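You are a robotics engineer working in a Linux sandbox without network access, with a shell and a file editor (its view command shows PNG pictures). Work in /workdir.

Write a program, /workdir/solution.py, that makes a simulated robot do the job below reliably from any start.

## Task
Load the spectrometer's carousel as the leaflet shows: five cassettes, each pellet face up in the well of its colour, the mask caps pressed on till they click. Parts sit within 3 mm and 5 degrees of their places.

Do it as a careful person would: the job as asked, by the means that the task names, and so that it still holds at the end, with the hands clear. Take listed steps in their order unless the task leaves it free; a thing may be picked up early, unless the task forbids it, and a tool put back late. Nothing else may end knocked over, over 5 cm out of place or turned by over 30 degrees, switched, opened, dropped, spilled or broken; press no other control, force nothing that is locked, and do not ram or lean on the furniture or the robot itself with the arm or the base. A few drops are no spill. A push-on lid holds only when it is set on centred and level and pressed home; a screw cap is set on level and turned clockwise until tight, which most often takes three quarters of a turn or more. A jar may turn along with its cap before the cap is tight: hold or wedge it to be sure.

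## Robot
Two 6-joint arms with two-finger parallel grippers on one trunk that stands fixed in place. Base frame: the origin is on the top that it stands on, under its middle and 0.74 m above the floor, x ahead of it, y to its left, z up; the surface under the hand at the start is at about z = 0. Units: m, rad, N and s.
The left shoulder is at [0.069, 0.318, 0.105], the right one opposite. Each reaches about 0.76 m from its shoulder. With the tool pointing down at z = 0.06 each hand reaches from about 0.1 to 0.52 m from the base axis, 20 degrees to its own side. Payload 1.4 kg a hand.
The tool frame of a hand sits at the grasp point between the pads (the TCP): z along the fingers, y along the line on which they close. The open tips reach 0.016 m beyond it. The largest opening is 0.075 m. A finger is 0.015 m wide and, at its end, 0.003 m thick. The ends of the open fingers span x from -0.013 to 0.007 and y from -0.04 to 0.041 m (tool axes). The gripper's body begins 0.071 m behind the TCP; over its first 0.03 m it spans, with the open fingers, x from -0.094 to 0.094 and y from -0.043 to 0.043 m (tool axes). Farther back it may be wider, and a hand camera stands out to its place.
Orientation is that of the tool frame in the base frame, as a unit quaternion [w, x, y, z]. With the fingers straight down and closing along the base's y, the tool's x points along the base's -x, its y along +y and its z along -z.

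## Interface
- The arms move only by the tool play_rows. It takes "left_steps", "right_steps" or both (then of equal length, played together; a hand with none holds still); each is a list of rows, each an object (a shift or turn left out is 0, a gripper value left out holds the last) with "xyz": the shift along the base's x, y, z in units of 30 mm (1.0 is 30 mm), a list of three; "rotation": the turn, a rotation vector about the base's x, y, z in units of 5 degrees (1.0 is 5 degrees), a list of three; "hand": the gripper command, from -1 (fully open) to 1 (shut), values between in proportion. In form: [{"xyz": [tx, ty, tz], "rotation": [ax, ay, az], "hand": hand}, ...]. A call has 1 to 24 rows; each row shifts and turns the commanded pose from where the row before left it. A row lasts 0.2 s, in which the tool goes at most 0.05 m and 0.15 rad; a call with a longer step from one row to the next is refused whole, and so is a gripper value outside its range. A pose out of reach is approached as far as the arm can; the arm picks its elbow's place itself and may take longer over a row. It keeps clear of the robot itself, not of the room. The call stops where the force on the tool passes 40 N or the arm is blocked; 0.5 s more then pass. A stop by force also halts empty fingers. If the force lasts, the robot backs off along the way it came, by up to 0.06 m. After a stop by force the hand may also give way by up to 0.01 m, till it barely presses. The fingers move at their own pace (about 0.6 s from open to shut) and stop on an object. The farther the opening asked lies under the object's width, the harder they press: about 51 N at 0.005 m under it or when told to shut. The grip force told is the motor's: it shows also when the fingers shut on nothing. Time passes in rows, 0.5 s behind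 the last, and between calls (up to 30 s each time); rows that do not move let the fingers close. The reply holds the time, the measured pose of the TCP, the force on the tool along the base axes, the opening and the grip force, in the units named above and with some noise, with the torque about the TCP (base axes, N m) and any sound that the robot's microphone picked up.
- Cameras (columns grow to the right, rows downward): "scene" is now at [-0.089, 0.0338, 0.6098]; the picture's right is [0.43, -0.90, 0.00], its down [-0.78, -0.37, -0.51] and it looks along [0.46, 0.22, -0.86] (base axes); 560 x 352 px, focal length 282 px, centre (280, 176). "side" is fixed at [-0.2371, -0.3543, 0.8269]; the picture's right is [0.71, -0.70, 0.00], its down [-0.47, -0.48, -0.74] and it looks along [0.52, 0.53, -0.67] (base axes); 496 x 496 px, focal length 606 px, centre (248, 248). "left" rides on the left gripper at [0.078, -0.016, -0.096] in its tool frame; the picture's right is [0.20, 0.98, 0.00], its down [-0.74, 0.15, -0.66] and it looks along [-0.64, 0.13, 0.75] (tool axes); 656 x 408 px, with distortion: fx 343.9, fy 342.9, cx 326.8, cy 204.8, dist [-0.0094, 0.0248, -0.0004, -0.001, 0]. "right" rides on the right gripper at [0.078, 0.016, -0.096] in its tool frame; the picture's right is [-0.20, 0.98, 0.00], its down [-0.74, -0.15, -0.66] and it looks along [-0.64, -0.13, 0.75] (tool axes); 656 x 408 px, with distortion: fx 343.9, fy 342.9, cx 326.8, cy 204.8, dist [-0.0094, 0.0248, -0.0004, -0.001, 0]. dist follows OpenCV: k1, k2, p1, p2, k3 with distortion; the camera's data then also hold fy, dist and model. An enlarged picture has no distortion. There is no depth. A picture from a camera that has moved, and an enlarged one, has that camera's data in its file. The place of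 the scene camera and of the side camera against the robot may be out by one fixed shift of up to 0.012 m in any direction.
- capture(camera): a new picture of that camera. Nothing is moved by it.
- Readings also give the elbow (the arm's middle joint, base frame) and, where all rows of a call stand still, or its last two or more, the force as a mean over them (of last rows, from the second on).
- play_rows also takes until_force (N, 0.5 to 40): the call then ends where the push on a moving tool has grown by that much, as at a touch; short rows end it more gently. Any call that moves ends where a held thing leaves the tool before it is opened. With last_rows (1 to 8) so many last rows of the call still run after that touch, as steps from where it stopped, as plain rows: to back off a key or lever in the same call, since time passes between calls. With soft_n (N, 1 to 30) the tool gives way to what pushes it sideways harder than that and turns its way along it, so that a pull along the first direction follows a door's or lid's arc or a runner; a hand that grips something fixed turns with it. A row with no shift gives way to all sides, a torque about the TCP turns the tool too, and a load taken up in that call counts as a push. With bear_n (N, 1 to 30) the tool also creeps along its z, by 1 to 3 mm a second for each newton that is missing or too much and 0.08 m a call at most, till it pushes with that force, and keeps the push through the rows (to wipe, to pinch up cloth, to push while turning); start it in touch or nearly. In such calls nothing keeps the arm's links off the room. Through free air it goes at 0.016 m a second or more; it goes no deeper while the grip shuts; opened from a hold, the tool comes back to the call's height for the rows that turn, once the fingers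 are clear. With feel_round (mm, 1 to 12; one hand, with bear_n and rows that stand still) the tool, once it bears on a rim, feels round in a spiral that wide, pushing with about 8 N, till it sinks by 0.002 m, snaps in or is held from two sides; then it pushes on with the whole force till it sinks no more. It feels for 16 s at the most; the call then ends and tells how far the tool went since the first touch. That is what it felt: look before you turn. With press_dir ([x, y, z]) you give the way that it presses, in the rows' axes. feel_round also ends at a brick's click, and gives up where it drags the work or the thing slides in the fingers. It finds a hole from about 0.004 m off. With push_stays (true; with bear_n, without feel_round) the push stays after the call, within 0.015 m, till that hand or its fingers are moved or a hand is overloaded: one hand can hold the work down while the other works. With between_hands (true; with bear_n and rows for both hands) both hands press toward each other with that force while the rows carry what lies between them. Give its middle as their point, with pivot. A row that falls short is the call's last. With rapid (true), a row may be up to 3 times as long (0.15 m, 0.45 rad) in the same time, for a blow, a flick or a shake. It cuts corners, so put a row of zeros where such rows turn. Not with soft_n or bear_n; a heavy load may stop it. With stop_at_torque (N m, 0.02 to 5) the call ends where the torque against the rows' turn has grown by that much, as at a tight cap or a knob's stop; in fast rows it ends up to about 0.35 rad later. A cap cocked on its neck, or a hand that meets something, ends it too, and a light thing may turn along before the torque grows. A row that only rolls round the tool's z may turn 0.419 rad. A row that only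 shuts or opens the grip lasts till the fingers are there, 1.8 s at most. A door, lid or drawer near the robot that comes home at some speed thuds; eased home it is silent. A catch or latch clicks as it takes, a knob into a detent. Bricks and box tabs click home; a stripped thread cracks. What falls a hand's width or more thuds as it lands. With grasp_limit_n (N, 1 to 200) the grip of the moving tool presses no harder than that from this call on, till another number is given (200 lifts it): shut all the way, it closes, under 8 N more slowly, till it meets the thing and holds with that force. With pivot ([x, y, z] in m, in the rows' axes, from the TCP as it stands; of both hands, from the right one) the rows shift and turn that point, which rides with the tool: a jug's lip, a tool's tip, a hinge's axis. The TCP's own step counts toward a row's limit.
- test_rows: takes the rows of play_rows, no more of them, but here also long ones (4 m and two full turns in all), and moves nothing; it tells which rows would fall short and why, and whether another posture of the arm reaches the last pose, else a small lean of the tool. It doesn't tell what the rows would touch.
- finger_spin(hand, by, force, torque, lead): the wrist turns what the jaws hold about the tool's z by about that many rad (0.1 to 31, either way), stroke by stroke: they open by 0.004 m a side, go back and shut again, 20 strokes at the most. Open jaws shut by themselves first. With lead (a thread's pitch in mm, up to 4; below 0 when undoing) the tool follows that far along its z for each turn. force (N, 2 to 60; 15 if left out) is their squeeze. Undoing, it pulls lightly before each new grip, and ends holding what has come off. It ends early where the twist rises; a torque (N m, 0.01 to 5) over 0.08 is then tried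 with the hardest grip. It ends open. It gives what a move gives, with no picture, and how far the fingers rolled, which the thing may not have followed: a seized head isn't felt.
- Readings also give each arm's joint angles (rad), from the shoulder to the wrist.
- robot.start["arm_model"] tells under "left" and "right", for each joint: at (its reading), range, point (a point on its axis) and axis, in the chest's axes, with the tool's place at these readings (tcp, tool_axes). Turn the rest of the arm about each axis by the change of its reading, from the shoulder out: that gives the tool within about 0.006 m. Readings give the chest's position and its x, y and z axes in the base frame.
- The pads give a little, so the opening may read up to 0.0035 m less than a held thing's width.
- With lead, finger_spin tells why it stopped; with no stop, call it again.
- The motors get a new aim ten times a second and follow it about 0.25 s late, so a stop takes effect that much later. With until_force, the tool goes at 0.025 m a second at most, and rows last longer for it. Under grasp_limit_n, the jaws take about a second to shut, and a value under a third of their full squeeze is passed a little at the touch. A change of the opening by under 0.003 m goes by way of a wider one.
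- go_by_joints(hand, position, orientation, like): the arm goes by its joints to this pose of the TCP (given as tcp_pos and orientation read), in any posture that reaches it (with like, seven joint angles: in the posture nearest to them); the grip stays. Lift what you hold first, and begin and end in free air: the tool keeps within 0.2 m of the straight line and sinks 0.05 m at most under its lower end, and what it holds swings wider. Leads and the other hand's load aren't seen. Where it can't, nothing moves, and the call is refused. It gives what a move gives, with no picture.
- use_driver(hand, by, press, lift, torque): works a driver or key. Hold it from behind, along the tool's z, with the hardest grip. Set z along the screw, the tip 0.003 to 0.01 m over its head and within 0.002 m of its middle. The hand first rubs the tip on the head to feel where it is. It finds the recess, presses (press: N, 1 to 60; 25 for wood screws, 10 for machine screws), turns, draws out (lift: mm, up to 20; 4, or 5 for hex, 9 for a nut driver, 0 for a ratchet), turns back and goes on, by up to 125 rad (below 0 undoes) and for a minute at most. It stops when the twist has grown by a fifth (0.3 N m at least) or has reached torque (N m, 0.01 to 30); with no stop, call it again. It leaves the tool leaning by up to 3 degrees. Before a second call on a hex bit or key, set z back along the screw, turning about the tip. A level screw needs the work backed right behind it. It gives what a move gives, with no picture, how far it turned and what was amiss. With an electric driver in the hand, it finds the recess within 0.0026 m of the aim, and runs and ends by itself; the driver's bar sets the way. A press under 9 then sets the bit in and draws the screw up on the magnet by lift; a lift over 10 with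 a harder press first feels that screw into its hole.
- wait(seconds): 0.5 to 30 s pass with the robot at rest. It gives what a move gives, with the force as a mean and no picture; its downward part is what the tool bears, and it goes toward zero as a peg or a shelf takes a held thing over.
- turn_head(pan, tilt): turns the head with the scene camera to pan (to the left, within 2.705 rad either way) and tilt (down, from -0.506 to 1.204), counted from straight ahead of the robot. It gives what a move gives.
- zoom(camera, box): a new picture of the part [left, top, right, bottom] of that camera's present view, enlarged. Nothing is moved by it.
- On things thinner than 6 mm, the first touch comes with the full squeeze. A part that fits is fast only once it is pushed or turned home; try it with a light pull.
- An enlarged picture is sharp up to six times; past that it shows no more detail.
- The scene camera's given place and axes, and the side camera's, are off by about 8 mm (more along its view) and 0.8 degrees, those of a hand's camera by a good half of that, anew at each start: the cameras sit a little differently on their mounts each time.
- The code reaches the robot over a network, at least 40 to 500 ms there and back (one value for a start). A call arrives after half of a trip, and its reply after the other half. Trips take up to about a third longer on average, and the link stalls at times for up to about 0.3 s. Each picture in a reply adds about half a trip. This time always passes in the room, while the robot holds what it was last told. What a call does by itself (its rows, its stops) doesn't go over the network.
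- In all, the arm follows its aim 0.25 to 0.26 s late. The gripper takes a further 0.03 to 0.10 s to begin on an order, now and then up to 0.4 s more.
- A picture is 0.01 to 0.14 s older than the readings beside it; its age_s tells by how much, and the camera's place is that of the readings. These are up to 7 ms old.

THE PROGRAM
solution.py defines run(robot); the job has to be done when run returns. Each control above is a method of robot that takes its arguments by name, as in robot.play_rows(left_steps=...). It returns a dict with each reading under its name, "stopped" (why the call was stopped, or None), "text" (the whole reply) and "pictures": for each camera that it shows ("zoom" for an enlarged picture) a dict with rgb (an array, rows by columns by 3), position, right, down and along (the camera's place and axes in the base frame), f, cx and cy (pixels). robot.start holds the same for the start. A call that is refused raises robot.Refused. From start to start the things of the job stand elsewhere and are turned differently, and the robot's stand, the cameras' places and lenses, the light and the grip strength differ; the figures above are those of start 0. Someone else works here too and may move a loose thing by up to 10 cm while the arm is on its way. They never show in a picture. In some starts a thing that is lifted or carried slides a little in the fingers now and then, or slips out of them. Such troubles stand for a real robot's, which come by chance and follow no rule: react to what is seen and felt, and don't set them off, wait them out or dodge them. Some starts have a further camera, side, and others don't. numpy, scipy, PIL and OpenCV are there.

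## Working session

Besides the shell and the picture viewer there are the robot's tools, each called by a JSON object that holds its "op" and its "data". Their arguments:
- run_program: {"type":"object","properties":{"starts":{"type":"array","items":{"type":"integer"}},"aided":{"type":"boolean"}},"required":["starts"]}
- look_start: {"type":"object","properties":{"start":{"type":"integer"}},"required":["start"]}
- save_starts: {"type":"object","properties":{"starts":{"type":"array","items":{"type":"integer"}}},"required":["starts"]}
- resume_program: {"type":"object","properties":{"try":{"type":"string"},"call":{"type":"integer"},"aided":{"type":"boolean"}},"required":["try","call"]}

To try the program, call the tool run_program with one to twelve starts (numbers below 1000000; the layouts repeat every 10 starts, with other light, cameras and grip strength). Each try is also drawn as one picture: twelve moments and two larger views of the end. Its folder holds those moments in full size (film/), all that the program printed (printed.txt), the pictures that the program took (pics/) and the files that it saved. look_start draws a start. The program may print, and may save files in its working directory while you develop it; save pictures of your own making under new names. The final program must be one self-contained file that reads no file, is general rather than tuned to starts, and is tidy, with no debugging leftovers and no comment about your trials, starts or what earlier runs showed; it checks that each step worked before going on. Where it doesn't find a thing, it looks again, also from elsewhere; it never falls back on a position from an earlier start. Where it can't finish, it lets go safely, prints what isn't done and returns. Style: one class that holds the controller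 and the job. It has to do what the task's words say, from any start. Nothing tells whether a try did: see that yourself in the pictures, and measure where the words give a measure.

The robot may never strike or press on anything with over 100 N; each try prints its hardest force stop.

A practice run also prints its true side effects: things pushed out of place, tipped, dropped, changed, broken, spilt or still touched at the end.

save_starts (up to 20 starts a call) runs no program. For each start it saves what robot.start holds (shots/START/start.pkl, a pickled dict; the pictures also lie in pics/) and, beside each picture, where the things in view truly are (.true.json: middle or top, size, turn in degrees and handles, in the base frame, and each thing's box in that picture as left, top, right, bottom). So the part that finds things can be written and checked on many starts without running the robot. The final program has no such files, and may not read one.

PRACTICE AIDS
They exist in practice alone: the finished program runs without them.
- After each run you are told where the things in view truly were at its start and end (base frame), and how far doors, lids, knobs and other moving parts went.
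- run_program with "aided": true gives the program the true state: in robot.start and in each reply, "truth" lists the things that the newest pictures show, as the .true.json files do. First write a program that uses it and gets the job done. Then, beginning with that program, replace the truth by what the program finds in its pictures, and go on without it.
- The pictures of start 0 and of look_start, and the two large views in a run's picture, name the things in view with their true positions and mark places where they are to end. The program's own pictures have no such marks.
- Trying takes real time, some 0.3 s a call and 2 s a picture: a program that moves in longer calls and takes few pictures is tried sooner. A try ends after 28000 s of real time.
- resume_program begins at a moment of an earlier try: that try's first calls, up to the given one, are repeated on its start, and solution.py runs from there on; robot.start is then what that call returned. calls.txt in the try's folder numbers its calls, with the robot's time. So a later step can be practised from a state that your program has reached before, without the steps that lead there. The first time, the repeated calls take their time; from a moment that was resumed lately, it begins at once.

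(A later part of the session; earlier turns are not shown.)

```bash
cd /workdir/dev/src; cat c_vision.py
```

```text
    # ---------------------------------------------------------------- pictures

    def view_of(self, camera, picture):
        """A picture without distortion, with what is needed to work out where it was taken."""
        focal = np.array([picture["f"], picture.get("fy") or picture["f"]])
        centre = np.array([picture["cx"], picture["cy"]]) - 0.5
        rgb = np.ascontiguousarray(picture["rgb"][..., :3], np.uint8)
        if np.any(picture.get("dist")):
            lens = np.array([[focal[0], 0, centre[0]], [0, focal[1], centre[1]], [0, 0, 1]])
            maps = cv2.initUndistortRectifyMap(lens, np.array(picture["dist"], float), None, lens,
                                               rgb.shape[1::-1], cv2.CV_32FC1)
            rgb = cv2.remap(rgb, *maps, cv2.INTER_CUBIC, borderMode=cv2.BORDER_REPLICATE)
        view = Record(camera=camera, rgb=rgb, focal=focal, centre=centre, levels={},
                      size=np.array(rgb.shape[1::-1]), covered=np.zeros(rgb.shape[:2], np.uint8),
                      given=(np.array(picture["position"]), self.axes_of(picture)))
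        if camera in SIDE:
            view.joints = self.joints(camera)
        self.place_view(view)
        if camera in SIDE:
            self.cover_fingers(view)
        self.find_table(view)
        return view

    @staticmethod
    def axes_of(picture):
        return Rotation.from_matrix(np.array([picture[k] for k in ("right", "down", "along")]).T).as_matrix()

    def cover_fingers(self, view):
        """Marks the pixels that the hand itself takes up."""
        place, axes = self.pose(view.camera, view.joints)
        palm = np.array([(x, y, z) for x in (-0.08, 0.008) for y in (-0.05, 0.05) for z in (-0.066, -0.075)])
        for points in (*finger_points(self.reading[view.camera + "_opening"]), palm):
            pixels = self.project(view, place + points @ axes.T)[0]
            cv2.fillConvexPoly(view.covered, cv2.convexHull(np.int32(pixels)), 1)
        slack = np.sqrt(self.spread[BLOCK[view.camera], BLOCK[view.camera]][MOUNT_SHIFT, MOUNT_SHIFT].trace())
        view.covered = cv2.dilate(view.covered, np.ones((2 * int(2 + 1500 * slack) + 1,) * 2, np.uint8))

    def find_table(self, view):
        """Works out each pixel's tone against the table's: redness, yellowness and brightness."""
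        tone = np.log(cv2.GaussianBlur(view.rgb, (0, 0), 1) + np.float32(8)) @ np.float32([[1, 0, 0], [-1, 1, 1], [0, -1, 0]])
        samples = self.sample(view, tone, GROUND[self.bare][::5])
        if len(samples) > 40 or view.camera not in self.table_tone:
            self.table_tone[view.camera] = np.median(samples if len(samples) else tone.reshape(-1, 3), 0)
        view.tone = tone - self.table_tone[view.camera]
        view.table = (abs(view.tone - (0, 0.01, -0.15)) < (0.04, 0.06, 0.5)).all(-1) & (view.covered == 0)

    def sample(self, view, image, points):
        """An image's values at those points that the picture shows."""
        pixels, depth = self.project(view, points)
        at = np.int32(pixels[(depth > 0.03) & self.open_at(view, pixels)] + 0.5)
        return image[at[:, 1], at[:, 0]]

    @staticmethod
    def project(view, points):
        """Pixels and depths of points."""
        local = (points - view.eye) @ view.axes
        depth = local[..., 2]
        return view.centre + view.focal * local[..., :2] / np.maximum(depth, 0.01)[..., None], depth

    @staticmethod
    def open_at(view, pixels, margin=2):
        """Whether pixels lie in the picture and off the hand."""
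        inside = ((pixels > margin) & (pixels < view.size - 1 - margin)).all(-1)
        at = np.int32(np.clip(pixels, 0, view.size - 1))
        return inside & (view.covered[at[..., 1], at[..., 0]] == 0)

    @staticmethod
    def level(view, step):
        """The picture shrunk by a factor, with its edges as complex numbers of the doubled angle."""
        if step not in view.levels:
            lab = cv2.cvtColor(view.rgb.astype(np.float32) / 255, cv2.COLOR_RGB2Lab)
            lab = np.ascontiguousarray(cv2.GaussianBlur(lab, (0, 0), 0.7 * step)[::step, ::step])
            across, down = (cv2.Scharr(lab, -1, *order) / 32 for order in ((1, 0), (0, 1)))
            doubled = ((across + 1j * down) ** 2).sum(2)
            power = abs(doubled)
            faint = max(0.5, 2.5 * np.sqrt(np.median(power)))
            thin = cv2.Canny(np.int16(across * 100), np.int16(down * 100), 50 * faint, 50 * faint,
                             L2gradient=True) > 0
            field = thin * doubled / (power + faint ** 2)
            real, imag = (3 * cv2.GaussianBlur(np.float32(part), (0, 0), 1.1) for part in (field.real, field.imag))
            field = (real + 1j * imag) / np.maximum(1, np.hypot(real, imag))
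            view.levels[step] = Record(lab=lab, field=field, faint=faint)
        return view.levels[step]

    def outline(self, view, kind, foot, axis):
        """Points on a thing's edges, their pixels, their normals there, and which face the camera."""
        form = KINDS[kind]
        foot, axis = foot[..., None, :], axis[..., None, :]
        toward = view.eye - foot
        toward = toward - (toward * axis).sum(-1, keepdims=True) * axis
        reach, ahead = norm(toward), unit(toward)
        aside = np.cross(axis, ahead)
        angle = form.angle + form.flank * np.arccos(np.minimum(1, form.radius / (reach + 1e-9)))
        cos, sin = np.cos(angle)[..., None], np.sin(angle)[..., None]
        points = foot + form.r[:, None] * (cos * ahead + sin * aside) + form.z[:, None] * axis
        tangents = np.where(form.flank[:, None] != 0, axis, cos * aside - sin * ahead)
        pixels, depth = self.project(view, points)
        along = self.project(view, points + 1e-4 * tangents)[0] - pixels
        normals = np.exp(1j * np.arctan2(along[..., 0], -along[..., 1]))
        facing = np.where(form.flank != 0, reach > 1.3 * form.radius,
                          form.side * (reach * cos[..., 0] - form.r) >= 0)
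        return points, pixels, normals, facing & (depth > 0.03) & self.open_at(view, pixels)

    @staticmethod
    def shadowed(view, points, screens):
        """Which points are hidden from the camera by upright cylinders (x, y, radius, foot, top)."""
        if not len(screens):
            return np.zeros(len(points), bool)
        x, y, radius, foot, top = np.asarray(screens).T[:, :, None]
        ray = view.eye - points
        rise = np.maximum(ray[:, 2], 1e-6)
        first = np.maximum(0, (foot - points[:, 2]) / rise)
        last = np.minimum(1, (top - points[:, 2]) / rise)
        dx, dy = points[:, 0] - x, points[:, 1] - y
        nearest = np.clip(-(dx * ray[:, 0] + dy * ray[:, 1]) / (norm(ray[:, :2]) ** 2 + 1e-12), first, last)
        return ((first < last) & (np.hypot(dx + nearest * ray[:, 0], dy + nearest * ray[:, 1]) < radius)).any(0)

    def agreement(self, view, kind, feet, axes, step, use=True):
        """How well the picture's edges follow the outline at each of many poses, from -1 to 1."""
        field = self.level(view, step).field
        _, pixels, normals, shown = self.outline(view, kind, feet, axes)
        shown = shown & use
        at = np.int32(np.clip(pixels / step + 0.5, 0, np.array(field.shape[::-1]) - 1))
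        match = (field[at[..., 1], at[..., 0]] * normals.conj() ** 2).real
        return (match * shown).sum(-1) / np.maximum(shown.sum(-1), 0.6 * np.mean(use) * shown.shape[-1])

    def step_for(self, view, kind, foot):
        """The shrinking factor at which a thing's radius takes some 10 to 20 pixels."""
        size = view.focal[0] * KINDS[kind].radius / np.maximum(self.project(view, foot)[1], 0.03)
        return 2 ** np.int32(np.clip(np.log2(size / 10), 0, 3))

    def fit(self, view, kind, foot, axis=UP, screens=(), lean=0.03):
        """Moves a thing's outline onto the picture's edges, from coarse to fine.

        Returns its pose, the share of the visible outline that lies on an edge, the share that is
        visible and the covariance of the middle of its top.
        """
        form = KINDS[kind]
        top = foot + form.height * axis
        ray, far = unit(top - view.eye), norm(top - view.eye)
        prior = np.diag([0, 0, 0] + [lean ** -2] * 3) + np.pad(np.eye(3) / (0.03 * far) ** 2, (0, 3))
        offsets, change = np.arange(-3.5, 3.6, 0.5), np.zeros(6)
        steps = [step for step in (8, 4, 2, 1) if step <= self.step_for(view, kind, foot)]
        for step in sorted(2 * steps + [1], reverse=True):
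            level = self.level(view, step)
            now_top, now_axis = top + change[:3], spin(change[3:]) @ axis
            points, pixels, normals, shown = self.outline(view, kind, now_top - form.height * now_axis, now_axis)
            shown &= ~self.shadowed(view, points, screens)
            if shown.sum() < 12:
                return None
            points, pixels, normals = points[shown], pixels[shown], normals[shown]
            line = (pixels[:, 0] + 1j * pixels[:, 1])[:, None] / step + normals[:, None] * offsets
            profile, left, right = (
                cv2.remap(level.lab, np.float32(at.real), np.float32(at.imag), cv2.INTER_LINEAR,
                          borderMode=cv2.BORDER_REPLICATE)
                for at in (line, line + 1j * normals[:, None], line - 1j * normals[:, None]))
            slope = norm(profile[:, 2:] - profile[:, :-2])
            skew = norm(left - right)[:, 1:-1] / 2
            peak = (slope[:, 1:-1] >= slope[:, 2:]) & (slope[:, 1:-1] > slope[:, :-2])
            peak &= (slope > np.maximum(0.7 * level.faint, 2 * skew))[:, 1:-1]
            best = (peak * slope[:, 1:-1] ** 0.5 * np.exp(-offsets[2:-2] ** 2 / 3)).argmax(1)
            before, at, after = (slope[np.arange(len(best)), best + k] for k in range(3))
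            miss = offsets[2:-2][best] + 0.25 * (before - after) / np.minimum(before - 2 * at + after, -1e-6)
            miss = np.where(peak.any(1), miss, 9.0)
            normal = np.stack([normals.real, normals.imag], 1)
            depth = (points - view.eye) @ view.axes[:, 2]
            pull = np.c_[normal * view.focal, -(normal * (pixels - view.centre)).sum(1)] @ view.axes.T
            pull = pull / depth[:, None] / step
            rows, move = np.c_[pull, np.cross(points - now_top, pull)], np.zeros(6)
            for scale in (1.5, 0.8, 0.5):
                trust = peak.any(1) * at / (at + level.faint) / (1 + ((miss - rows @ move) / scale) ** 2)
                information = rows.T @ (trust[:, None] * rows) + prior
                move = np.linalg.solve(information, rows.T @ (trust * miss) - prior @ change)
            change += move
        top, axis = top + change[:3], spin(change[3:]) @ axis
        slack = 0.5 + 0.00025 * view.focal[0] / far
        pixel = far / view.focal[0]
        spread = (np.linalg.inv(information)[:3, :3] + np.eye(3) * (0.00015 ** 2 + (0.5 * pixel) ** 2)
                  + np.outer(ray, ray) * (far * (0.003 + 0.25 * pixel / form.radius)) ** 2)
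        return Record(kind=kind, top=top, axis=axis, foot=top - form.height * axis, spread=spread,
                      quality=np.mean(abs(miss - rows @ move) < slack), shown=shown.mean())

    def search(self, view, kind, height, near=None, within=np.inf, screens=(), most=10):
        """Fits for the likeliest places of an upright thing whose foot is at a height."""
        form, found = KINDS[kind], []
        use, steps = True, (1, 2, 4, 8)
        if near is not None:
            steps = (self.step_for(view, kind, near),)
            use = ~self.shadowed(view, self.outline(view, kind, near, UP)[0], screens)
        for step in steps:
            pixels = np.dstack(np.meshgrid(*(np.arange(0, size, 1.5 * step) for size in view.size)))
            rays = np.dstack([(pixels - view.centre) / view.focal, np.ones(pixels.shape[:2])]) @ view.axes.T
            depth = (view.eye[2] - height - form.height) / np.maximum(-rays[..., 2], 1e-6)
            feet = view.eye + rays * depth[..., None] - form.height * UP
            tried = (depth > 0.04) & (depth < view.focal[0] * form.radius / 6)
            if near is None:
                tried &= (self.step_for(view, kind, feet) == step) & self.in_reach(feet)
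                tried &= self.stands_out(view, kind, step)[np.int32(pixels[..., 1]), np.int32(pixels[..., 0])]
            else:
                tried &= norm(feet - near) < within + 2 * step * depth / view.focal[0]
            score = np.zeros(depth.shape, np.float32)
            if tried.any():
                batches = np.array_split(feet[tried], 1 + tried.sum() // 500)
                score[tried] = np.concatenate([self.agreement(view, kind, batch, UP, step, use) for batch in batches])
            peaks = (score > 0.22) & (score == cv2.dilate(score, np.ones((5, 5), np.uint8)))
            found += zip(score[peaks], feet[peaks])
        found.sort(key=lambda entry: -entry[0])
        fits = (self.fit(view, kind, foot, UP, screens) for _, foot in found[:most])
        return [fit for fit in fits if fit]

    @staticmethod
    def in_reach(points):
        return np.minimum(*(norm(points[..., :2] - foot[:2]) for foot in FOOT.values())) < 0.86

    def stands_out(self, view, kind, step):
        """Pixels that could be the middle of such a thing: not table, but with table or edges near."""
        def share(mask, size):
            return cv2.blur(np.float32(mask), (size * step + 1,) * 2)

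        likely = (share(view.table, 12) < 0.6) & (view.covered == 0)
        if kind == "well":
            return likely & (share(self.tinted(view.tone, "body"), 10) > 0.6) & (share(view.table, 200) > 0.03)
        if kind != "pellet":
            likely &= share(self.tinted(view.tone, kind), 24) > 0.25
        return likely & (share(view.table, 64) > 0.12)

    @staticmethod
    def tinted(tones, kind):
        red, yellow = tones[..., 0], tones[..., 1]
        if kind == "support":
            return (yellow < -0.45) & (red < -0.25)
        if kind == "cap":
            return (yellow > 0.1) & (red > -0.15) & (red < 0.35) & (red < yellow)
        return (abs(red + 0.08) < 0.17) & (abs(yellow + 0.19) < 0.2)

    @staticmethod
    def circle(centre, radius, axis=UP):
        first = unit(np.cross(axis, (0.6, 0.8, 0.01)))
        angles = np.radians(np.arange(0, 360, 10))[:, None]
        return centre + radius * (np.cos(angles) * first + np.sin(angles) * np.cross(axis, first))

    def colour_of(self, view, fit):
        """The colour of a fitted thing, or None where it doesn't look like its kind."""
        form = KINDS[fit.kind]
        face = self.sample(view, view.tone, self.circle(fit.top, form.face, fit.axis))
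        if len(face) < 8:
            return None
        if fit.kind not in ("well", "pellet"):
            return "plain" if self.tinted(face, fit.kind).mean() > 0.4 else None
        if fit.kind == "pellet":
            face = np.vstack([face, self.sample(view, view.tone, self.circle(fit.top, 0.0125, fit.axis))])
        shares = {name: np.mean(norm((face - tone) / (0.33, 0.27, 0.5)) < 1) for name, tone in TONES.items()}
        name = max(shares, key=shares.get)
        if name == "white" and np.percentile(face[:, 2], 70) < 0.0:
            return None
        if fit.kind == "pellet" and np.median(abs(face[:, 2] - np.median(face[:, 2]))) > 0.05:
            return None
        return name if shares[name] > (0.7 if fit.kind == "pellet" else 0.35) else None

    def table_around(self, view, fit):
        """The share of table among what shows round a thing's foot."""
        form = KINDS[fit.kind]
        ring = self.circle(fit.foot, form.radius + 0.007)
        ring = ring[~self.shadowed(view, ring, [(*fit.foot[:2], form.radius + 0.002, fit.foot[2], fit.top[2])])]
        return self.sample(view, view.table, ring).sum() / max(len(ring), 1)
```

```bash
cd /workdir/dev/src; cat d_map.py e_motion.py
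```

```text
    # ---------------------------------------------------------------- the map and its filter

    def foot(self, thing):
        return np.r_[self.state[thing.slot], thing.height]

    def top(self, thing):
        return self.foot(thing) + KINDS[thing.kind].height * thing.axis

    def set_down(self, thing, foot, spread, axis=UP):
        """Enters a thing in the map at a place that is known within a spread."""
        if thing.slot is None:
            thing.slot = slice(len(self.state), len(self.state) + 2)
            self.state, self.spread = np.pad(self.state, (0, 2)), np.pad(self.spread, (0, 2))
        self.state[thing.slot], thing.height, thing.axis = foot[:2], foot[2], axis
        self.spread[thing.slot], self.spread[:, thing.slot] = 0, 0
        self.spread[thing.slot, thing.slot] = np.eye(2) * spread ** 2
        self.forget(thing)
        self.things.append(thing)

    def forget(self, thing):
        self.things = [other for other in self.things if other is not thing]

    def loose(self, kind):
        return [thing for thing in self.things if thing.kind == kind and thing.well is None]

    def sensitivity(self, view, point, slot):
        """How a point's seeming place moves with the filter's state; with no slot it rides with the tool."""
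        arm = point - view.eye
        rows = np.zeros((3, len(self.state)))
        block = rows[:, BLOCK[view.camera]]
        block[:] = np.cross(arm, view.turns).T - view.shifts.T
        if slot is None:
            block[:, :MOUNT_SHIFT.start] = block[:, MOUNT_TURN.stop:] = 0
        else:
            rows[:2, slot] = np.eye(2)
        return rows

    def correct(self, view, expected, seen, spread, slot=None, trial=False):
        """Takes in where a point was seen, unless that is too far off; tells how far, in deviations."""
        rows = self.sensitivity(view, expected, slot)
        cross = self.spread @ rows.T
        weights = np.linalg.inv(1.005 * rows @ cross + spread)
        surprise = np.sqrt((seen - expected) @ weights @ (seen - expected))
        if surprise < GATE and not trial:
            self.state += cross @ weights @ (seen - expected)
            self.spread -= cross @ weights @ cross.T
            self.spread = (self.spread + self.spread.T) / 2
            self.place_view(view)
        return surprise

    def begin_view(self, view):
        """Renews the errors that change from pose to pose and works out what each does to the camera."""
        block = BLOCK[view.camera]
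        drift = np.arange(72)[block][DRIFT if view.camera in SIDE else TILT]
        fresh = ARM_SPREAD[DRIFT] if view.camera in SIDE else SCENE_SPREAD[TILT]
        kept = 0.0
        if view.camera in SIDE and self.last_view[view.camera]:
            kept = 0.95 * np.exp(-norm(view.joints - self.last_view[view.camera].joints) / 0.5)
        self.state[drift] *= kept
        self.spread[drift] *= kept
        self.spread[:, drift] *= kept
        self.spread[drift, drift] += (1 - kept ** 2) * fresh ** 2
        self.last_view[view.camera] = view
        self.place_view(view)
        nudged = [self.camera_pose(view, self.state[block] + nudge) for nudge in 1e-6 * np.eye(block.stop - block.start)]
        view.shifts = np.array([eye - view.eye for eye, _ in nudged]) / 1e-6
        view.turns = Rotation.from_matrix([axes @ view.axes.T for _, axes in nudged]).as_rotvec() / 1e-6

    def cylinder(self, thing):
        """An upright cylinder (x, y, radius, foot, top) round a thing."""
        form = KINDS[thing.kind]
        middle, lean = self.foot(thing) + form.height / 2 * thing.axis, norm(thing.axis[:2])
        half = form.height / 2 * abs(thing.axis[2]) + form.radius * lean
        return (*middle[:2], np.hypot(form.radius, form.height / 2 * lean), middle[2] - half, middle[2] + half)

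    def fixtures(self):
        """Cylinders round the carousel and round the robot's pole and feet."""
        found = [(0, 0, 0.055, 0, 0.06)]
        found += [(0.01 - 0.3 * z, 0, 0.036, z - 0.02, z + 0.02) for z in np.arange(0.06, 0.6, 0.04)]
        for arm in SIDE:
            x, y = (FOOT[arm] + self.state[BLOCK[arm]][SHIFT])[:2]
            found += [(x, y, 0.045, 0, 0.135)]
            found += [(x + dx, y + dy, 0.014, 0, 0.006) for dx in (-0.024, 0, 0.024) for dy in np.linspace(-0.088, 0.088, 10)]
        wells = self.loose("well")
        if len(wells) == 5:
            centre = self.carousel()
            found += [(*centre[:2], DISC_RADIUS, 0, 0.022), (*centre[:2], 0.02, 0, 0.032)]
            red = unit(next(self.foot(well) for well in wells if well.colour == "red") - centre)
            for corner in turn(2, np.pi / 4 + np.arange(4) * np.pi / 2) @ red:
                found += [(*(centre + far * corner)[:2], (0.136 - far) * 0.72, 0, 0.012) for far in (0.1, 0.116, 0.127)]
        return found

    def carousel(self):
        return np.mean([self.foot(well) for well in self.loose("well")], 0)

    def arm_cylinders(self, arm):
        centres, radii = self.body(arm, self.joints(arm))
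        return [(x, y, radius, z - radius, z + radius) for (x, y, z), radius in zip(centres, radii) if radius > 0.015] + \
               [(x, y, 0.03, z - 0.02, z + 0.02) for x, y, z in centres[radii == 0][::6]]

    def screens(self, view):
        """Cylinders that may hide things from a camera, apart from the things themselves."""
        found = [cylinder for cylinder in self.fixtures() if cylinder[4] > 0.015]
        for arm in SIDE:
            if arm != view.camera:
                found += self.arm_cylinders(arm)
            if self.held[arm]:
                form, (foot, _) = KINDS[self.held[arm].part.kind], self.held_pose(arm)
                found.append((*foot[:2], form.radius + 0.002, foot[2] - 0.001, foot[2] + form.height + 0.001))
        return found

    def held_pose(self, arm):
        place, axes = self.pose(arm)
        return place + axes @ self.held[arm].foot, axes @ self.held[arm].axis

    def match(self, view, thing):
        """Looks for a thing where it is expected. Returns its fit, if any, and how much of it should show."""
        form, foot, top = KINDS[thing.kind], self.foot(thing), self.top(thing)
        depth = self.project(view, top)[1]
        if not 0.04 < depth < view.focal[0] * form.radius / 6.5:
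            return None, 0
        points, _, _, shown = self.outline(view, thing.kind, foot, thing.axis)
        screens = view.screens + [self.cylinder(other) for other in self.things if other is not thing]
        if shown.mean() < 0.25 or (share := np.mean(shown & ~self.shadowed(view, points, screens))) < 0.25:
            return None, 0
        rows = self.sensitivity(view, top, thing.slot)
        unsure = 3 * np.sqrt(np.linalg.eigvalsh(view.axes[:, :2].T @ rows @ self.spread @ rows.T @ view.axes[:, :2])[1])
        if unsure * view.focal[0] / depth < 2.5 * self.step_for(view, thing.kind, foot) or thing.axis[2] < 0.99:
            fits = [self.fit(view, thing.kind, foot, thing.axis, screens)]
        elif share > 0.45:
            within = min(0.08, unsure * norm(view.eye - top) / (view.eye - top)[2])
            fits = self.search(view, thing.kind, thing.height, foot, within, screens, most=3)
        else:
            return None, 0
        fits = [fit for fit in fits if fit and fit.quality > (0.42 if share > 0.6 else 0.55)
                and self.colour_of(view, fit) == thing.colour]
        for fit in fits:
            fit.surprise = self.correct(view, top, fit.top, fit.spread, thing.slot, trial=True)
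        fits = [fit for fit in fits if fit.surprise < GATE]
        return min(fits, key=lambda fit: fit.surprise ** 2 - 20 * fit.quality, default=None), share

    def observe(self, view, discover=()):
        """Corrects the map with a picture, drops what has gone and enters new things of the given kinds."""
        self.begin_view(view)
        view.screens, view.seen = self.screens(view), []
        missed = []
        for thing in sorted(self.things, key=lambda thing: (thing.colour == "plain", norm(self.foot(thing) - view.eye))):
            fit, share = self.match(view, thing)
            if fit:
                self.correct(view, self.top(thing), fit.top, fit.spread, thing.slot)
                thing.score, thing.fit = min(thing.score + 1, 4), fit
                view.seen.append(thing)
            elif share > 0.5 and thing.well is None:
                missed.append((thing, share))
        for thing, share in missed:
            face = self.sample(view, view.table, self.circle(self.top(thing), KINDS[thing.kind].face, thing.axis))
            thing.score -= 4 if face.sum() > 27 and thing.kind != "well" else share > 0.85
            if thing.score <= 0 and view.seen:
                self.lose(thing)
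        for kind in discover:
            self.discover(view, kind)
        self.map_table(view, bool(discover))

    def lose(self, thing):
        self.forget(thing)
        self.doubt += np.exp(-(norm(GROUND - self.foot(thing)) / 0.12) ** 2)

    def discover(self, view, kind):
        form = KINDS[kind]
        height = form.seat if kind == "well" else 0.0
        for fit in sorted(self.search(view, kind, height), key=lambda fit: -fit.quality):
            if fit.quality < 0.54 or fit.shown < 0.6:
                continue
            fit = self.fit(view, kind, fit.foot)
            colour = fit and self.colour_of(view, fit)
            if not colour or fit.quality < 0.54 or (kind != "well" and self.table_around(view, fit) < 0.25):
                continue
            foot = view.eye + (fit.top - view.eye) * (view.eye[2] - height - form.height) / (view.eye - fit.top)[2]
            foot[2] = height
            rivals = [thing for thing in self.things if thing.kind == kind and thing.colour == colour != "plain"
                      or norm((self.foot(thing) - foot)[:2]) < 0.8 * (form.radius + KINDS[thing.kind].radius)]
            if any(thing.well or thing.score > 1 or any(thing is other for other in view.seen) for thing in rivals):
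                continue
            thing = Record(kind=kind, colour=colour, slot=None, well=None, score=1, fit=fit, stack=[], failures=0)
            self.set_down(thing, foot, 0.1)
            if self.correct(view, self.top(thing), fit.top, fit.spread, thing.slot) >= GATE:
                rivals = [thing]
            view.seen.append(thing)
            for rival in rivals:
                self.forget(rival)

    def map_table(self, view, searched):
        """Notes where the picture shows bare table, and lowers the doubt wherever it was searched."""
        pixels, depth = self.project(view, GROUND)
        cells = np.nonzero((depth > 0.05) & (depth < view.focal[0] / 450) & self.open_at(view, pixels, 8))
        table = cv2.morphologyEx(np.uint8(view.table), cv2.MORPH_OPEN, np.ones((9, 9), np.uint8))
        bare = self.sample(view, table, GROUND[cells]) > 0
        self.bare[cells] |= bare
        if searched:
            hidden = self.shadowed(view, GROUND[cells], view.screens + [self.cylinder(thing) for thing in self.things])
            self.doubt[cells] *= np.where(bare, 0.02, np.where(hidden, 0.9, 0.2))

    def find_fingertips(self, view):
        """Ties the hand's camera to its fingertips, which stay dark in every picture."""
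        place, axes = self.pose(view.camera, view.joints)
        dark = np.float32(self.brightest[view.camera] < -0.75)
        for side in (-1, 1):
            tip = place + axes @ (FINGERTIP * (1, side, 1))
            pixel, depth = self.project(view, tip)
            left, top = np.int32(pixel) - 40
            count, labels, boxes, _ = cv2.connectedComponentsWithStats(np.uint8(dark[top:top + 90, left:left + 80]))
            fingers = [k for k in range(1, count) if boxes[k, 1] > 0 and boxes[k, 1] + boxes[k, 3] == 90]
            if fingers:
                rows, columns = np.nonzero(labels == max(fingers, key=lambda k: boxes[k, 4]))
                end = rows < rows.min() + 4
                found = np.array([left + columns[end].mean(), top + rows[end].mean() - 1.5])
                ray = view.axes @ np.r_[(found - view.centre) / view.focal, 1]
                self.correct(view, tip, view.eye + depth * ray, np.eye(3) * 0.0004 ** 2 + np.outer(ray, ray))

    def look(self, camera, discover=(), box=None):
        reply = self.robot.zoom(camera=camera, box=box) if box else self.robot.capture(camera=camera)
        view = self.view_of(camera, reply["pictures"]["zoom" if box else camera])
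        self.observe(view, discover)
        return view

    # ---------------------------------------------------------------- moving

    @staticmethod
    def steps_between(path):
        """The tool's shifts and turns from each posture to the next."""
        places, axes = forward(np.asarray(path))
        turns = Rotation.from_matrix(axes[1:] @ axes[:-1].transpose(0, 2, 1)).as_rotvec()
        return np.diff(places[:, -1], axis=0), turns

    def rows_for(self, path):
        return [{"xyz": (shift / 0.03).tolist(), "rotation": (np.degrees(rotation) / 5).tolist()}
                for shift, rotation in zip(*self.steps_between(path))]

    def send(self, arm, commands, opening=None):
        """Plays a path of joint commands; raises RuntimeError where the arm doesn't get through."""
        path = [self.command[arm]]
        for command in commands:
            shifts, turns = self.steps_between(np.linspace(path[-1], command, 9))
            count = 1 + int(8 * max(norm(shifts).max() / 0.044, norm(turns).max() / 0.135))
            path += list(np.linspace(path[-1], command, count + 1)[1:])
        rows = self.rows_for(path)
        if opening is not None:
            rows[0]["hand"] = float(1 - 2 * min(opening, WIDEST) / WIDEST)
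        for first in range(0, len(rows), 24):
            self.reading = self.robot.play_rows(**{arm + "_steps": rows[first:first + 24]})
            self.snapped |= "snap" in self.reading["text"] or "click" in self.reading["text"]
            trouble = self.reading["stopped"] or ("out of reach" in self.reading["text"] and "it fell short")
            if trouble:
                self.take_up(arm)
                raise RuntimeError(f"the {arm} arm stopped: {trouble}")
        self.command[arm] = path[-1]

    def take_up(self, arm):
        """Makes the commanded pose known: the present one, or one a little above it."""
        for lift in (0.0, 0.03, 0.1):
            joints = np.clip(self.joints(arm) - lift * SHOULDER, LOWER, UPPER)
            places, axes = forward(joints)
            sign = -SIDE[arm]
            like = [sign * joints[0], joints[1], 0.0, *joints[2:4], sign * joints[4] + np.pi / 2, sign * joints[5]]
            try:
                self.reading = self.robot.go_by_joints(
                    hand=arm, position=(FOOT[arm] + places[-1]).tolist(), like=[float(angle) for angle in like],
                    orientation=np.roll(Rotation.from_matrix(axes).as_quat(), 1).tolist())
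            except self.robot.Refused:
                continue
            self.reading = self.robot.wait(seconds=0.5)
            break
        self.command[arm] = joints

    def follow(self, arm, path, opening=None, push=None, learn=True):
        """Takes the joints along a path, leading each by its friction, and leaves them unloaded.

        With push, a force at the fingertips is kept up on the way. In free air the friction is
        learnt from what each joint falls short.
        """
        joints, way, commands = self.joints(arm), np.zeros(6, int), []
        far = abs(path[-1] - joints).max() > 0.03
        for goal in path:
            moving = abs(goal - joints) > 0.0012
            way, joints = np.where(moving, np.sign(goal - joints), way).astype(int), np.where(moving, goal, joints)
            lag = LAG + LAG_PER_LOAD * abs(weight(joints)) + self.extra_lag[arm][way, range(6)]
            load = 0 if push is None else push @ self.jacobian(arm, joints, PAD) / STIFFNESS
            commands.append(joints + way * lag + load)
        self.send(arm, commands + commands[-1:] * (1 + far) + [joints + load], opening)
        if learn and push is None:
            short = np.clip(way * (joints - self.joints(arm)), -0.008, 0.008)
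            self.extra_lag[arm][way, range(6)] = np.clip(self.extra_lag[arm][way, range(6)] + 0.6 * short,
                                                         -0.6 * LAG, 0.02)

    def grip(self, arm, opening):
        self.send(arm, [self.command[arm]], opening)
        return self.reading[arm + "_opening"]
```

```bash
cd /workdir/dev; cat ld.py to.py t_collect.py; cat base1.py; cat e4.py e6.py
```

```text
import pickle,glob,json,time,sys,os
sys.path.insert(0,'/workdir/dev')
exec(compile(''.join(open(f).read() for f in sorted(glob.glob('/workdir/dev/src/*.py'))),'/workdir/solution.py','exec'))
from plot import grid
np.set_printoptions(precision=1,suppress=True,linewidth=200)
def load(name):
    D=pickle.load(open(glob.glob('/workdir/runs/%s/log.pkl'%name)[0],'rb'))
    for e in D['log']: e['pic']['rgb']=cv2.imdecode(e['pic'].pop('png'),1)
    return D
def draw(L,view,fits,k=1,lab=None):
    im=cv2.resize(view.rgb[:,:,::-1].copy(),None,fx=k,fy=k)
    im[cv2.resize(cv2.morphologyEx(view.covered,cv2.MORPH_GRADIENT,np.ones((2,2))),None,fx=k,fy=k)>0]=(0,255,0)
    for f in fits:
        _,px,_,sh=L.outline(view,f.kind,f.foot,f.axis); col={'well':(255,255,0),'body':(255,255,255),'support':(0,255,0),'pellet':(255,0,255),'cap':(0,0,255)}[f.kind]
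        for p in px[sh]: cv2.circle(im,tuple(np.int32((p+.5)*k)),0 if k<2 else 1,col,-1)
        cv2.putText(im,'%s%d'%(f.kind[0],f.quality*100) if lab is None else lab(f),tuple(np.int32(L.project(view,f.top)[0]*k)),0,.45,col,1)
    return im
from ld import *
import multiprocessing as mp,io,contextlib
ALL=("cap","support","body","pellet","well")
def one(n):
    D=load('012_start%d'%n); L=CarouselLoader(Record(start=D['start'])); L.view_of('scene',D['start']['pictures']['scene']); t=time.time(); ims=[]; out=['== %d'%n]; cnt={'left':0,'right':0}
    for i,e in enumerate(D['log']):
        if e['tag']=='wide': continue
        L.reading=e['r']; v=L.view_of(e['cam'],e['pic']); before={id(x):x for x in L.things}
        L.observe(v,ALL if e['tag'] in('tile','low','fold','near') else ())
        lost=[x for k,x in before.items() if not any(x is y for y in L.things)]
        if lost: out.append(' %d lost %s'%(i,[(x.kind,x.colour,L.foot(x)[:2].round(3).tolist()) for x in lost]))
        if e['cam'] in SIDE and e['r'][e['cam']+'_opening']>.074:
            L.brightest[e['cam']]=np.maximum(L.brightest[e['cam']] if cnt[e['cam']] else -9,v.tone[...,2]); cnt[e['cam']]+=1
            if cnt[e['cam']]==4: L.find_fingertips(v)
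        im=draw(L,v,[Record(kind=x.kind,foot=L.foot(x),top=L.top(x),axis=UP,quality=x.fit.quality) for x in v.seen]); cv2.putText(im,str(i),(5,20),0,.7,(0,255,255),2); ims.append(cv2.resize(im,(500,312),interpolation=cv2.INTER_AREA))
    cv2.imwrite('/tmp/o%d.png'%n,grid(ims[10:],4)); cv2.imwrite('/tmp/s%d.png'%n,grid(ims[:11],4))
    A=[];B=[];miss=[]
    for c,name in D['truth'].items():
        k='pellet' if 'ore' in name else name.split()[-1]; c=np.array(c[:2]); G=[x for x in L.things if x.kind==k and norm(L.foot(x)[:2]-c)<.03 and (k!='pellet' or x.colour in name)]
        if G: A.append(L.foot(G[0])[:2]); B.append(c)
        else: miss.append((name,c.tolist()))
    A,B=np.array(A)@[1,1j],np.array(B)@[1,1j]; z=((B-B.mean())*(A-A.mean()).conj()).sum(); sc=abs(z)/(abs(A-A.mean())**2).sum(); z/=abs(z); f=lambda a:(a-A.mean())*z+B.mean(); res=abs(f(A)-B)*1e3
    out.append(' count %s scores %s miss %s'%([len(L.loose(k)) for k in KINDS],''.join(str(int(x.score)) for x in L.things),miss)); out.append(' res med %.1f max %.1f scale %.4f rot %.2f shift %s t %.0f'%(np.median(res),res.max(),sc,np.degrees(np.angle(z)),np.round(f(0)*1e3,1),time.time()-t))
    for arm in SIDE:
        if cnt[arm]>3:
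            s=L.state[BLOCK[arm]]; b=f((FOOT[arm]+s[SHIFT])[:2]@[1,1j])-FOOT[arm][:2]@[1,1j]
            out.append(' %s base %s z %.1f tilt %s off %s flex %s mount %s %s'%(arm,np.round(b*1e3,1),s[2]*1e3,np.degrees(s[TILT][:2]),np.degrees(s[OFFSET]),s[FLEX][1:5]*1e3,s[MOUNT_SHIFT]*1e3,np.degrees(s[MOUNT_TURN])))
    L.last_view=None; L.robot=None; pickle.dump(L.__dict__,open('/tmp/L%d.pkl'%n,'wb'))
    return '\n'.join(out)
if __name__=='__main__':
    with mp.Pool(2) as p:
        for o in p.imap(one,[int(a) for a in sys.argv[1:]]): print(o)


import pickle,time
CAR=[(0.315,0.30),(0.39,0.21),(0.40,0.20),(0.315,0.29),(0.365,0.19),(0.36,-0.14),(0.37,0.26),(0.36,0.20),(0.38,0.21),(0.48,-0.21)]
KEY=[(0.195,0.449)]
def run(robot):
    np.set_printoptions(precision=1,suppress=True,linewidth=200)
    L=CarouselLoader(robot); log=[]; t0=time.time(); truth={}
    def note(r):
        for t in r.get('truth') or []: truth[tuple(t['centre'])]=t['name']
    note(robot.start)
    def shot(cam,box=None,tag=''):
        r=robot.zoom(camera=cam,box=[int(b) for b in box]) if box is not None else robot.capture(camera=cam)
        pic=dict(r['pictures']['zoom' if box is not None else cam]); note(r)
        pic['png']=cv2.imencode('.png',pic.pop('rgb'))[1]
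        log.append(dict(tag=tag,cam=cam,pic=pic,r={k:v for k,v in L.reading.items() if k not in('pictures','text','truth','arm_model')}))
    def go(arm,q,**k):
        q0=L.joints(arm)
        try: L.follow(arm,[q0+(q-q0)*t for t in(.1,.5,.9,1)],**k)
        except RuntimeError as e: print(e)
    for arm in SIDE:
        L.take_up(arm); go(arm,FOLDED+SWING*L.joints(arm)[0]); go(arm,FOLDED+SWING*SIDE[arm]*2.0)
    sc=robot.start['pictures']['scene']; f=sc['f']; hw,hh=280*f/620,176*f/620
    for tilt,pans in((.68,(-1.2,-.6,0,.6,1.2)),(1.13,(1.6,.55,-.55,-1.6))):
        for pan in pans:
            L.reading=robot.turn_head(pan=pan,tilt=tilt); shot('scene',[280-hw,176-hh,280+hw,176+hh],'tile')
    for pan in(-1.4,1.4):
        L.reading=robot.turn_head(pan=pan,tilt=1.2); shot('scene',[280-hw*1.3,352-2.6*hh,280+hw*1.3,352],'low')
    L.reading=robot.turn_head(pan=0,tilt=1.0); shot('scene',None,'wide')
    firsts=LAYOUTS
    lay=[i for i,(a,b) in enumerate(firsts) if any(abs(c[0]-a)+abs(c[1]-b)<.002 for c in truth)][0]; car=np.array(CAR[lay]); print('layout',lay)
    main='left' if car[1]>0 else 'right'
    for arm in ([a for a in SIDE if a!=main]+[main]):
        d=car-FOOT[arm][:2]; az=np.arctan2(d[1],d[0]); r=norm(d)
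        go(arm,FOLDED+SWING*az); shot(arm,None,'fold')
        for da,rr,hd,lean in((0,min(r-.02,.42),0,0),(-.25,min(r,.45),.9,0),(.25,min(r,.45),-.9,0.1)):
            q=L.solve(arm,FOOT[arm]+[rr*np.cos(az+da),rr*np.sin(az+da),.14],attitude(az+da+hd,lean))
            if np.isfinite(q).all(): go(arm,q); shot(arm,None,'cal')
        if arm==main:
            seen={}
            for c,n in sorted(truth.items(),key=lambda e:np.arctan2(*(np.array(e[0][:2])-FOOT[arm][:2])[::-1])):
                d=np.array(c[:2])-FOOT[arm][:2]; a=np.arctan2(d[1],d[0])
                if not(.22<norm(d)<.56) or norm(np.array(c[:2])-FOOT[arm][:2]*[1,-1])<.25 or abs(a-az)>1.3 or seen.get(n,0)>=2: continue
                seen[n]=seen.get(n,0)+1
                q=L.solve(arm,np.r_[c[:2],.095],attitude(a,.2 if norm(d)<.47 else .5))
                if np.isfinite(q).all(): go(arm,q,opening=.075 if len(log)%3 else .055); shot(arm,None,'hover')
            go(arm,FOLDED+SWING*L.joints(arm)[0],opening=.075)
            for a in(az-1,az+1):
                go(arm,FOLDED+SWING*a); shot(arm,None,'fold')
            for roll in(-1.6,1.6):
                go(arm,FOLDED+SWING*az+[0,.1,0,0.05,0,roll]); shot(arm,None,'near')
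        go(arm,FOLDED+SWING*az); go(arm,FOLDED+SWING*SIDE[arm]*2.0)
    print('extra',L.extra_lag[main][1:]*1e3,time.time()-t0)
    st={k:v for k,v in robot.start.items()}
    pickle.dump(dict(log=log,truth=truth,start=st,layout=lay),open('log.pkl','wb'))
LAYOUTS= [(0.195, 0.449), (0.451, 0.387), (0.491, 0.39), (0.194, 0.365), (0.487, 0.138), (0.28, -0.021), (0.273, 0.176), (0.606, 0.481), (0.641, 0.25), (0.239, -0.263)]
np.set_printoptions(precision=1,suppress=True,linewidth=180)
def rv(w): return Rot.from_rotvec(w).as_matrix()
def grav(a):
    s2=np.sin(a[1]); s3=np.sin(a[1]+a[2]-.24); s4=np.sin(a[1]+a[2]+a[3])
    t4=.12*.9*s4; t3=t4+.252*1.6*s3; t2=t3+.264*2.9*s2
    return np.array([0,t2,t3,t4,0,0])*9.8
CAL0=dict(off=np.array([.9,.04,.88,11.17,8.13,-3.42])/200,flex=np.array([0,1.04,1.35,14.98,0,0])/1e3,sh=np.array([16.5,5.34,-2.78])/1e3,Rb=rv(np.array([1.2,-2.52,.9])/200))
NOCAL=dict(off=np.zeros(6),flex=np.zeros(6),sh=np.zeros(3),Rb=np.eye(3))
class Y(X):
    def __init__(s,robot,cal=CAL0):
        X.__init__(s,robot); s.c={h:s.q(h) for h in SG}; s.cal={'left':cal,'right':NOCAL}; s.rec=[]
    def true(s,h,q=None):
        q=s.q(h) if q is None else q; k=s.cal[h]; p,R=fk(h,q+k['off']+k['flex']*grav(q)); b=np.array([.06,.3*SG[h],0])
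        return b+k['sh']+k['Rb']@(p-b),k['Rb']@R
    def solve(s,h,p,R):
        k=s.cal[h]; b=np.array([.06,.3*SG[h],0]); a=ik(h,b+k['Rb'].T@(p-b-k['sh']),k['Rb'].T@R)
        return None if a is None else a-k['off']-k['flex']*grav(a)
    def az(s,h,p): d=np.array(p[:2])-[.06,.3*SG[h]]-s.cal[h]['sh'][:2]; return np.arctan2(d[1],d[0])
    def lag(s,q):
        g=abs(grav(q)); return np.array([.007,.005+.0027*g[1],.006+.0024*g[2],.018,.016,.011])
    def send(s,h,C,hand=None,tag='',**kw):
        P=[];c=s.c[h]
        for d in C:
            n=1
            while True:
                Q=[fk(h,c+(d-c)*t) for t in np.arange(n+1)/n]
                if all(np.linalg.norm(u[0]-v[0])<.045 and Rot.from_matrix(u[1]@v[1].T).magnitude()<.14 for u,v in zip(Q,Q[1:])): break
                n+=1
            P+=Q[1:]; c=d
        q0=s.q(h); s.cmd[h]=fk(h,s.c[h]); s.rows(h,P,hand,**kw); s.c[h]=c
        s.rec.append(dict(tag=tag,c=c,q0=q0,q=s.q(h),n=len(P),r={k:v for k,v in s.r.items() if k not in('pictures','truth')}))
    def follow(s,h,Q,hand=None,tag='free',**kw):
        q=s.q(h); off=s.c[h]-q; C=[]
        for d in Q:
            mv=abs(d-q)>.0015; off=np.where(mv,np.sign(d-q)*s.lag(d),off if len(Q)>1 else 0); q=np.where(mv,d,q); C.append(q+off)
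        s.send(h,C+[C[-1]]*(2 if abs(Q[-1]-s.q(h)).max()>.03 else 1),hand,tag,**kw); s.rec[-1]['goal']=Q[-1]
    def jmove(s,h,a,hand=None):
        q=s.q(h); n=int(np.ceil(abs(a-q).max()/.1)); s.follow(h,[q+(a-q)*t for t in np.arange(1,n+1)/n],hand)
    def lmove(s,h,p,R=None,step=.03,hand=None,**kw):
        p0,R0=s.true(h); R=R0 if R is None else R; w=Rot.from_matrix(R@R0.T).as_rotvec(); p=np.array(p)
        n=int(max(1,np.ceil(np.linalg.norm(p-p0)/step),np.ceil(np.linalg.norm(w)/.1)))
        Q=[s.solve(h,p0+(p-p0)*t,rv(w*t)@R0) for t in np.arange(1,n+1)/n]
        assert all(q is not None for q in Q),'no ik'
        s.follow(h,Q,hand,**kw)
    def jac(s,h,q,pt=np.zeros(3)):
        p,R=s.true(h,q); J=np.zeros((6,6))
        for j in range(6):
            p2,R2=s.true(h,q+np.eye(6)[j]*1e-5); J[:3,j]=(p2+R2@pt-p-R@pt)/1e-5; J[3:,j]=Rot.from_matrix(R2@R.T).as_rotvec()/1e-5
        return J
    def settle(s,h,p,tol=.0006,n=5,js=[1,3,4]):
        o=[]
        for i in range(n+1):
            e=p-s.true(h)[0]; o.append(e*1e3)
            if np.linalg.norm(e)<tol or i==n: break
            q=s.q(h); J=s.jac(h,q)[:3][:,js]; d=np.zeros(6); d[js]=np.linalg.solve(J.T@J+np.eye(len(js))*.03**2,J.T@e); s.follow(h,[q+d],tag='settle')
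        print('  settle',*o)
    def grip(s,h,w,n=1,**kw): s.send(h,[s.c[h]]*n,hand=float(1-2*w/.075),tag='grip',**kw)
    def show(s,h,tag=''):
        p,R=s.true(h); print(tag,'p',p*1e3,'tilt %.1f'%np.degrees(np.arccos(-R[2,2])),'lag',(s.c[h]-s.q(h))*1e3,'F',s.r[h+'_ft_force'],'op',s.r[h+'_opening'],s.r[h+'_finger_force'],'t',s.r['clock'])
    def truth(s,p):
        T=s.r.get('truth') or []
        if T: t=min(T,key=lambda t:np.linalg.norm(np.array(t['centre'])-p)); print('   truth',t['name'],t['centre'],t['tilt'],t['foot_top_z'])
    def sync(s,h,q):
        p,R=fk(h,q); s.r=s.robot.go_by_joints(hand=h,position=p.tolist(),orientation=quat(R),like=uncanon(h,q)); s.c[h]=q.copy(); s.show(h,'sync')
    def side(s,p,size=.07,tag=''):
        pic=s.robot.start['pictures']['side']; u=proj(pic,p)+[2,-4]; k=max(42,pic['f']*size/np.linalg.norm(p-np.array(pic['position']))); s.shot('side',[u[0]-k,u[1]-k,u[0]+k,u[1]+k],tag)
    def save(s): X.save(s); pickle.dump(s.rec,open('rec.pkl','wb'))
def run(robot):
    x=Y(robot); h='left'; th=.35
    x.sync(h,x.solve(h,np.array([.25,.55,.13]),tool(.9,th)))
    well=np.array([.3718,.3411])
    for name,xy,dia,tip,seat,entry in [('body',(.3042,.4713),.052,.013,.022,.030),('sup',(.3087,.5481),.039,.032,.025,.054),('pel',(.2421,.0462),.032,.0055,.061,.064),('cap',(.1447,.1748),.055,.014,.046,.054)]:
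        print('=====',name)
        R=tool(x.az(h,xy)+(-.9 if name=='cap' else 0),th); tcp=np.r_[xy,tip]-R@[-.003,0,.016]
        x.jmove(h,x.solve(h,np.r_[tcp[:2],.13],R),hand=1-2*min(.075,dia+.018)/.075)
        x.lmove(h,tcp+[0,0,.04],R); x.shot(h,tag='above')
        x.lmove(h,tcp,R,step=.01); x.settle(h,tcp); x.show(h,'at'); x.shot(h,tag='at')
        x.grip(h,0); x.show(h,'closed'); p,R=x.true(h); foot=R.T@(np.r_[xy,0]-p)
        x.lmove(h,np.r_[p[:2],.125],R); x.show(h,'lifted')
        R=tool(x.az(h,well),th); tcp=np.r_[well,0]-R@foot
        x.jmove(h,x.solve(h,np.r_[tcp[:2],.125],R))
        top=max(entry,.072 if name=='cap' else 0)
        x.lmove(h,tcp+[0,0,top+.004],R,step=.01); x.settle(h,tcp+[0,0,top+.004]); x.show(h,'hover'); x.shot(h,tag='hover'); x.truth(np.r_[well,top+.01]); x.side(np.r_[well,.06],tag='hover')
        for z in list(np.arange(top,seat,-.004))+[seat,seat-.002]:
            x.lmove(h,tcp+[0,0,z],R,step=.002,tag='ins'); p,Rn=x.true(h); print('  z',round(z*1e3,1),(p+Rn@foot-np.r_[well,0])*1e3,x.r[h+'_ft_force'],(x.c[h]-x.q(h))*1e3)
        if name=='cap':
            q=x.q(h); J=x.jac(h,q,foot)[:3]; K=np.array([80,80,80,10,10,10.])
            x.shot(h,tag='prepress'); x.truth(np.r_[well,.06])
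            for F in (4,8,12,16,20,25,30):
                q=x.q(h); x.send(h,[q+J.T@[0,0,-F]/K],tag='press'); p,Rn=x.true(h); print('  F',F,(p+Rn@foot-np.r_[well,0])*1e3,x.r[h+'_ft_force'],(x.c[h]-x.q(h))*1e3)
                if 'click' in x.r['text']: print(x.r['text']); break
            x.shot(h,tag='pressed'); x.truth(np.r_[well,.06])
        x.send(h,[x.q(h)]); x.grip(h,min(.075,dia+.012)); x.show(h,'open')
        p,R=x.true(h); x.lmove(h,p+[0,0,.04],R,step=.01); x.shot(h,tag='after'); x.truth(np.r_[well,seat+.01]); x.side(np.r_[well,.06],tag='after')
        x.lmove(h,np.r_[p[:2],.13],R); x.save()
def where(x,p):
    T=x.r; t=min(T['truth'],key=lambda t:np.linalg.norm(np.array(t['centre'][:2])-p[:2])); return np.array(t['centre']),t['tilt']
def run(robot):
    x=Y(robot); h='left'
    x.sync(h,x.solve(h,np.array([.25,.55,.13]),tool(.9,.35)))
    x.r=robot.turn_head(pan=1.3,tilt=.6); sc=x.shot('scene')
    def look(p):
        u=proj(sc,p); x.shot('scene',[u[0]-50,u[1]-38,u[0]+50,u[1]+25])
    for name,xy,dia,tip,H,dest,depth in [('sup',(.2807,.7689),.039,.02,.039,(.09,.885),.003),('body',(.2192,.6869),.052,.012,.032,(.09,.885),.005),('pel',(.2421,.0462),.032,.007,.011,(.09,.875),0)]:
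        print('=====',name); th=.52
        R=tool(x.az(h,xy),th); tcp=np.r_[xy,tip]-R@[-.003,0,.016]
        x.jmove(h,x.solve(h,np.r_[tcp[:2],.13],R),hand=1-2*min(.075,dia+.018)/.075)
        x.lmove(h,tcp,R,step=.02); x.settle(h,tcp,.0015,2); x.grip(h,0); p,R=x.true(h); foot=R.T@(np.r_[xy,0]-p)
        x.lmove(h,p+[0,0,.06],R); R=tool(x.az(h,dest),th); tcp=np.r_[dest,0]-R@foot
        x.jmove(h,x.solve(h,tcp+[0,0,.06],R)); x.lmove(h,tcp,R,step=.015); x.grip(h,.075); x.lmove(h,tcp+[0,0,.06],R); x.shot(h)
        az=x.az(h,dest); out=rz(az)[:,0]; R=tool(az,1.13,np.pi/2); off=R@[-.003,0,.016]+[0,0,-.003]
        x.jmove(h,x.solve(h,np.r_[dest,.1]-off,R),hand=1); x.shot(h); x.r=robot.wait(seconds=.5); c,t=where(x,np.array(dest))
        for along,press in [(-.008,0),(0,.005),(.010,.005)]:
            p=np.r_[c[:2],H-depth]+out*along-off
            x.lmove(h,p+[0,0,.012],R); x.settle(h,p+[0,0,.012],.0015,2); x.lmove(h,p-[0,0,press],R,step=.004); x.show(h,'down'); print('   tip z',(x.true(h)[0]+off)[2]*1e3)
            look(np.r_[c[:2],H]); x.shot(h)
            for k in range(1,5):
                x.lmove(h,p-[0,0,press]-out*.008*k,R,step=.004); d,t=where(x,c); print('  drag',k*8,'tip',(x.true(h)[0]+off-np.r_[c[:2],0])*1e3,'part',(d-c)*1e3,t,x.r[h+'_ft_force'])
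                if t>12: break
            look(np.r_[c[:2],H])
            if t>12: x.lmove(h,p-[0,0,press],R,step=.004)
            x.lmove(h,x.true(h)[0]+[0,0,.03],R); c,t=where(x,c); print(' after',c,t)
            if t>12: break
        x.save(); x.lmove(h,x.true(h)[0]+[0,0,.05],R)
        if t>12: return
        if name=='pel': break
        R=tool(x.az(h,c),th); tcp=np.r_[c[:2],tip]-R@[-.003,0,.016]
        x.jmove(h,x.solve(h,np.r_[tcp[:2],.11],R),hand=-1); x.lmove(h,tcp,R,step=.02); x.grip(h,0); x.lmove(h,tcp+[0,0,.06],R)
        dest=(.3,.83) if name=='sup' else (.33,.745); R2=tool(x.az(h,dest),th); tcp=np.r_[dest,tip]-R2@[-.003,0,.016]
        x.jmove(h,x.solve(h,tcp+[0,0,.06],R2)); x.lmove(h,tcp,R2,step=.015); x.grip(h,.075); x.lmove(h,tcp+[0,0,.07],R2)
```

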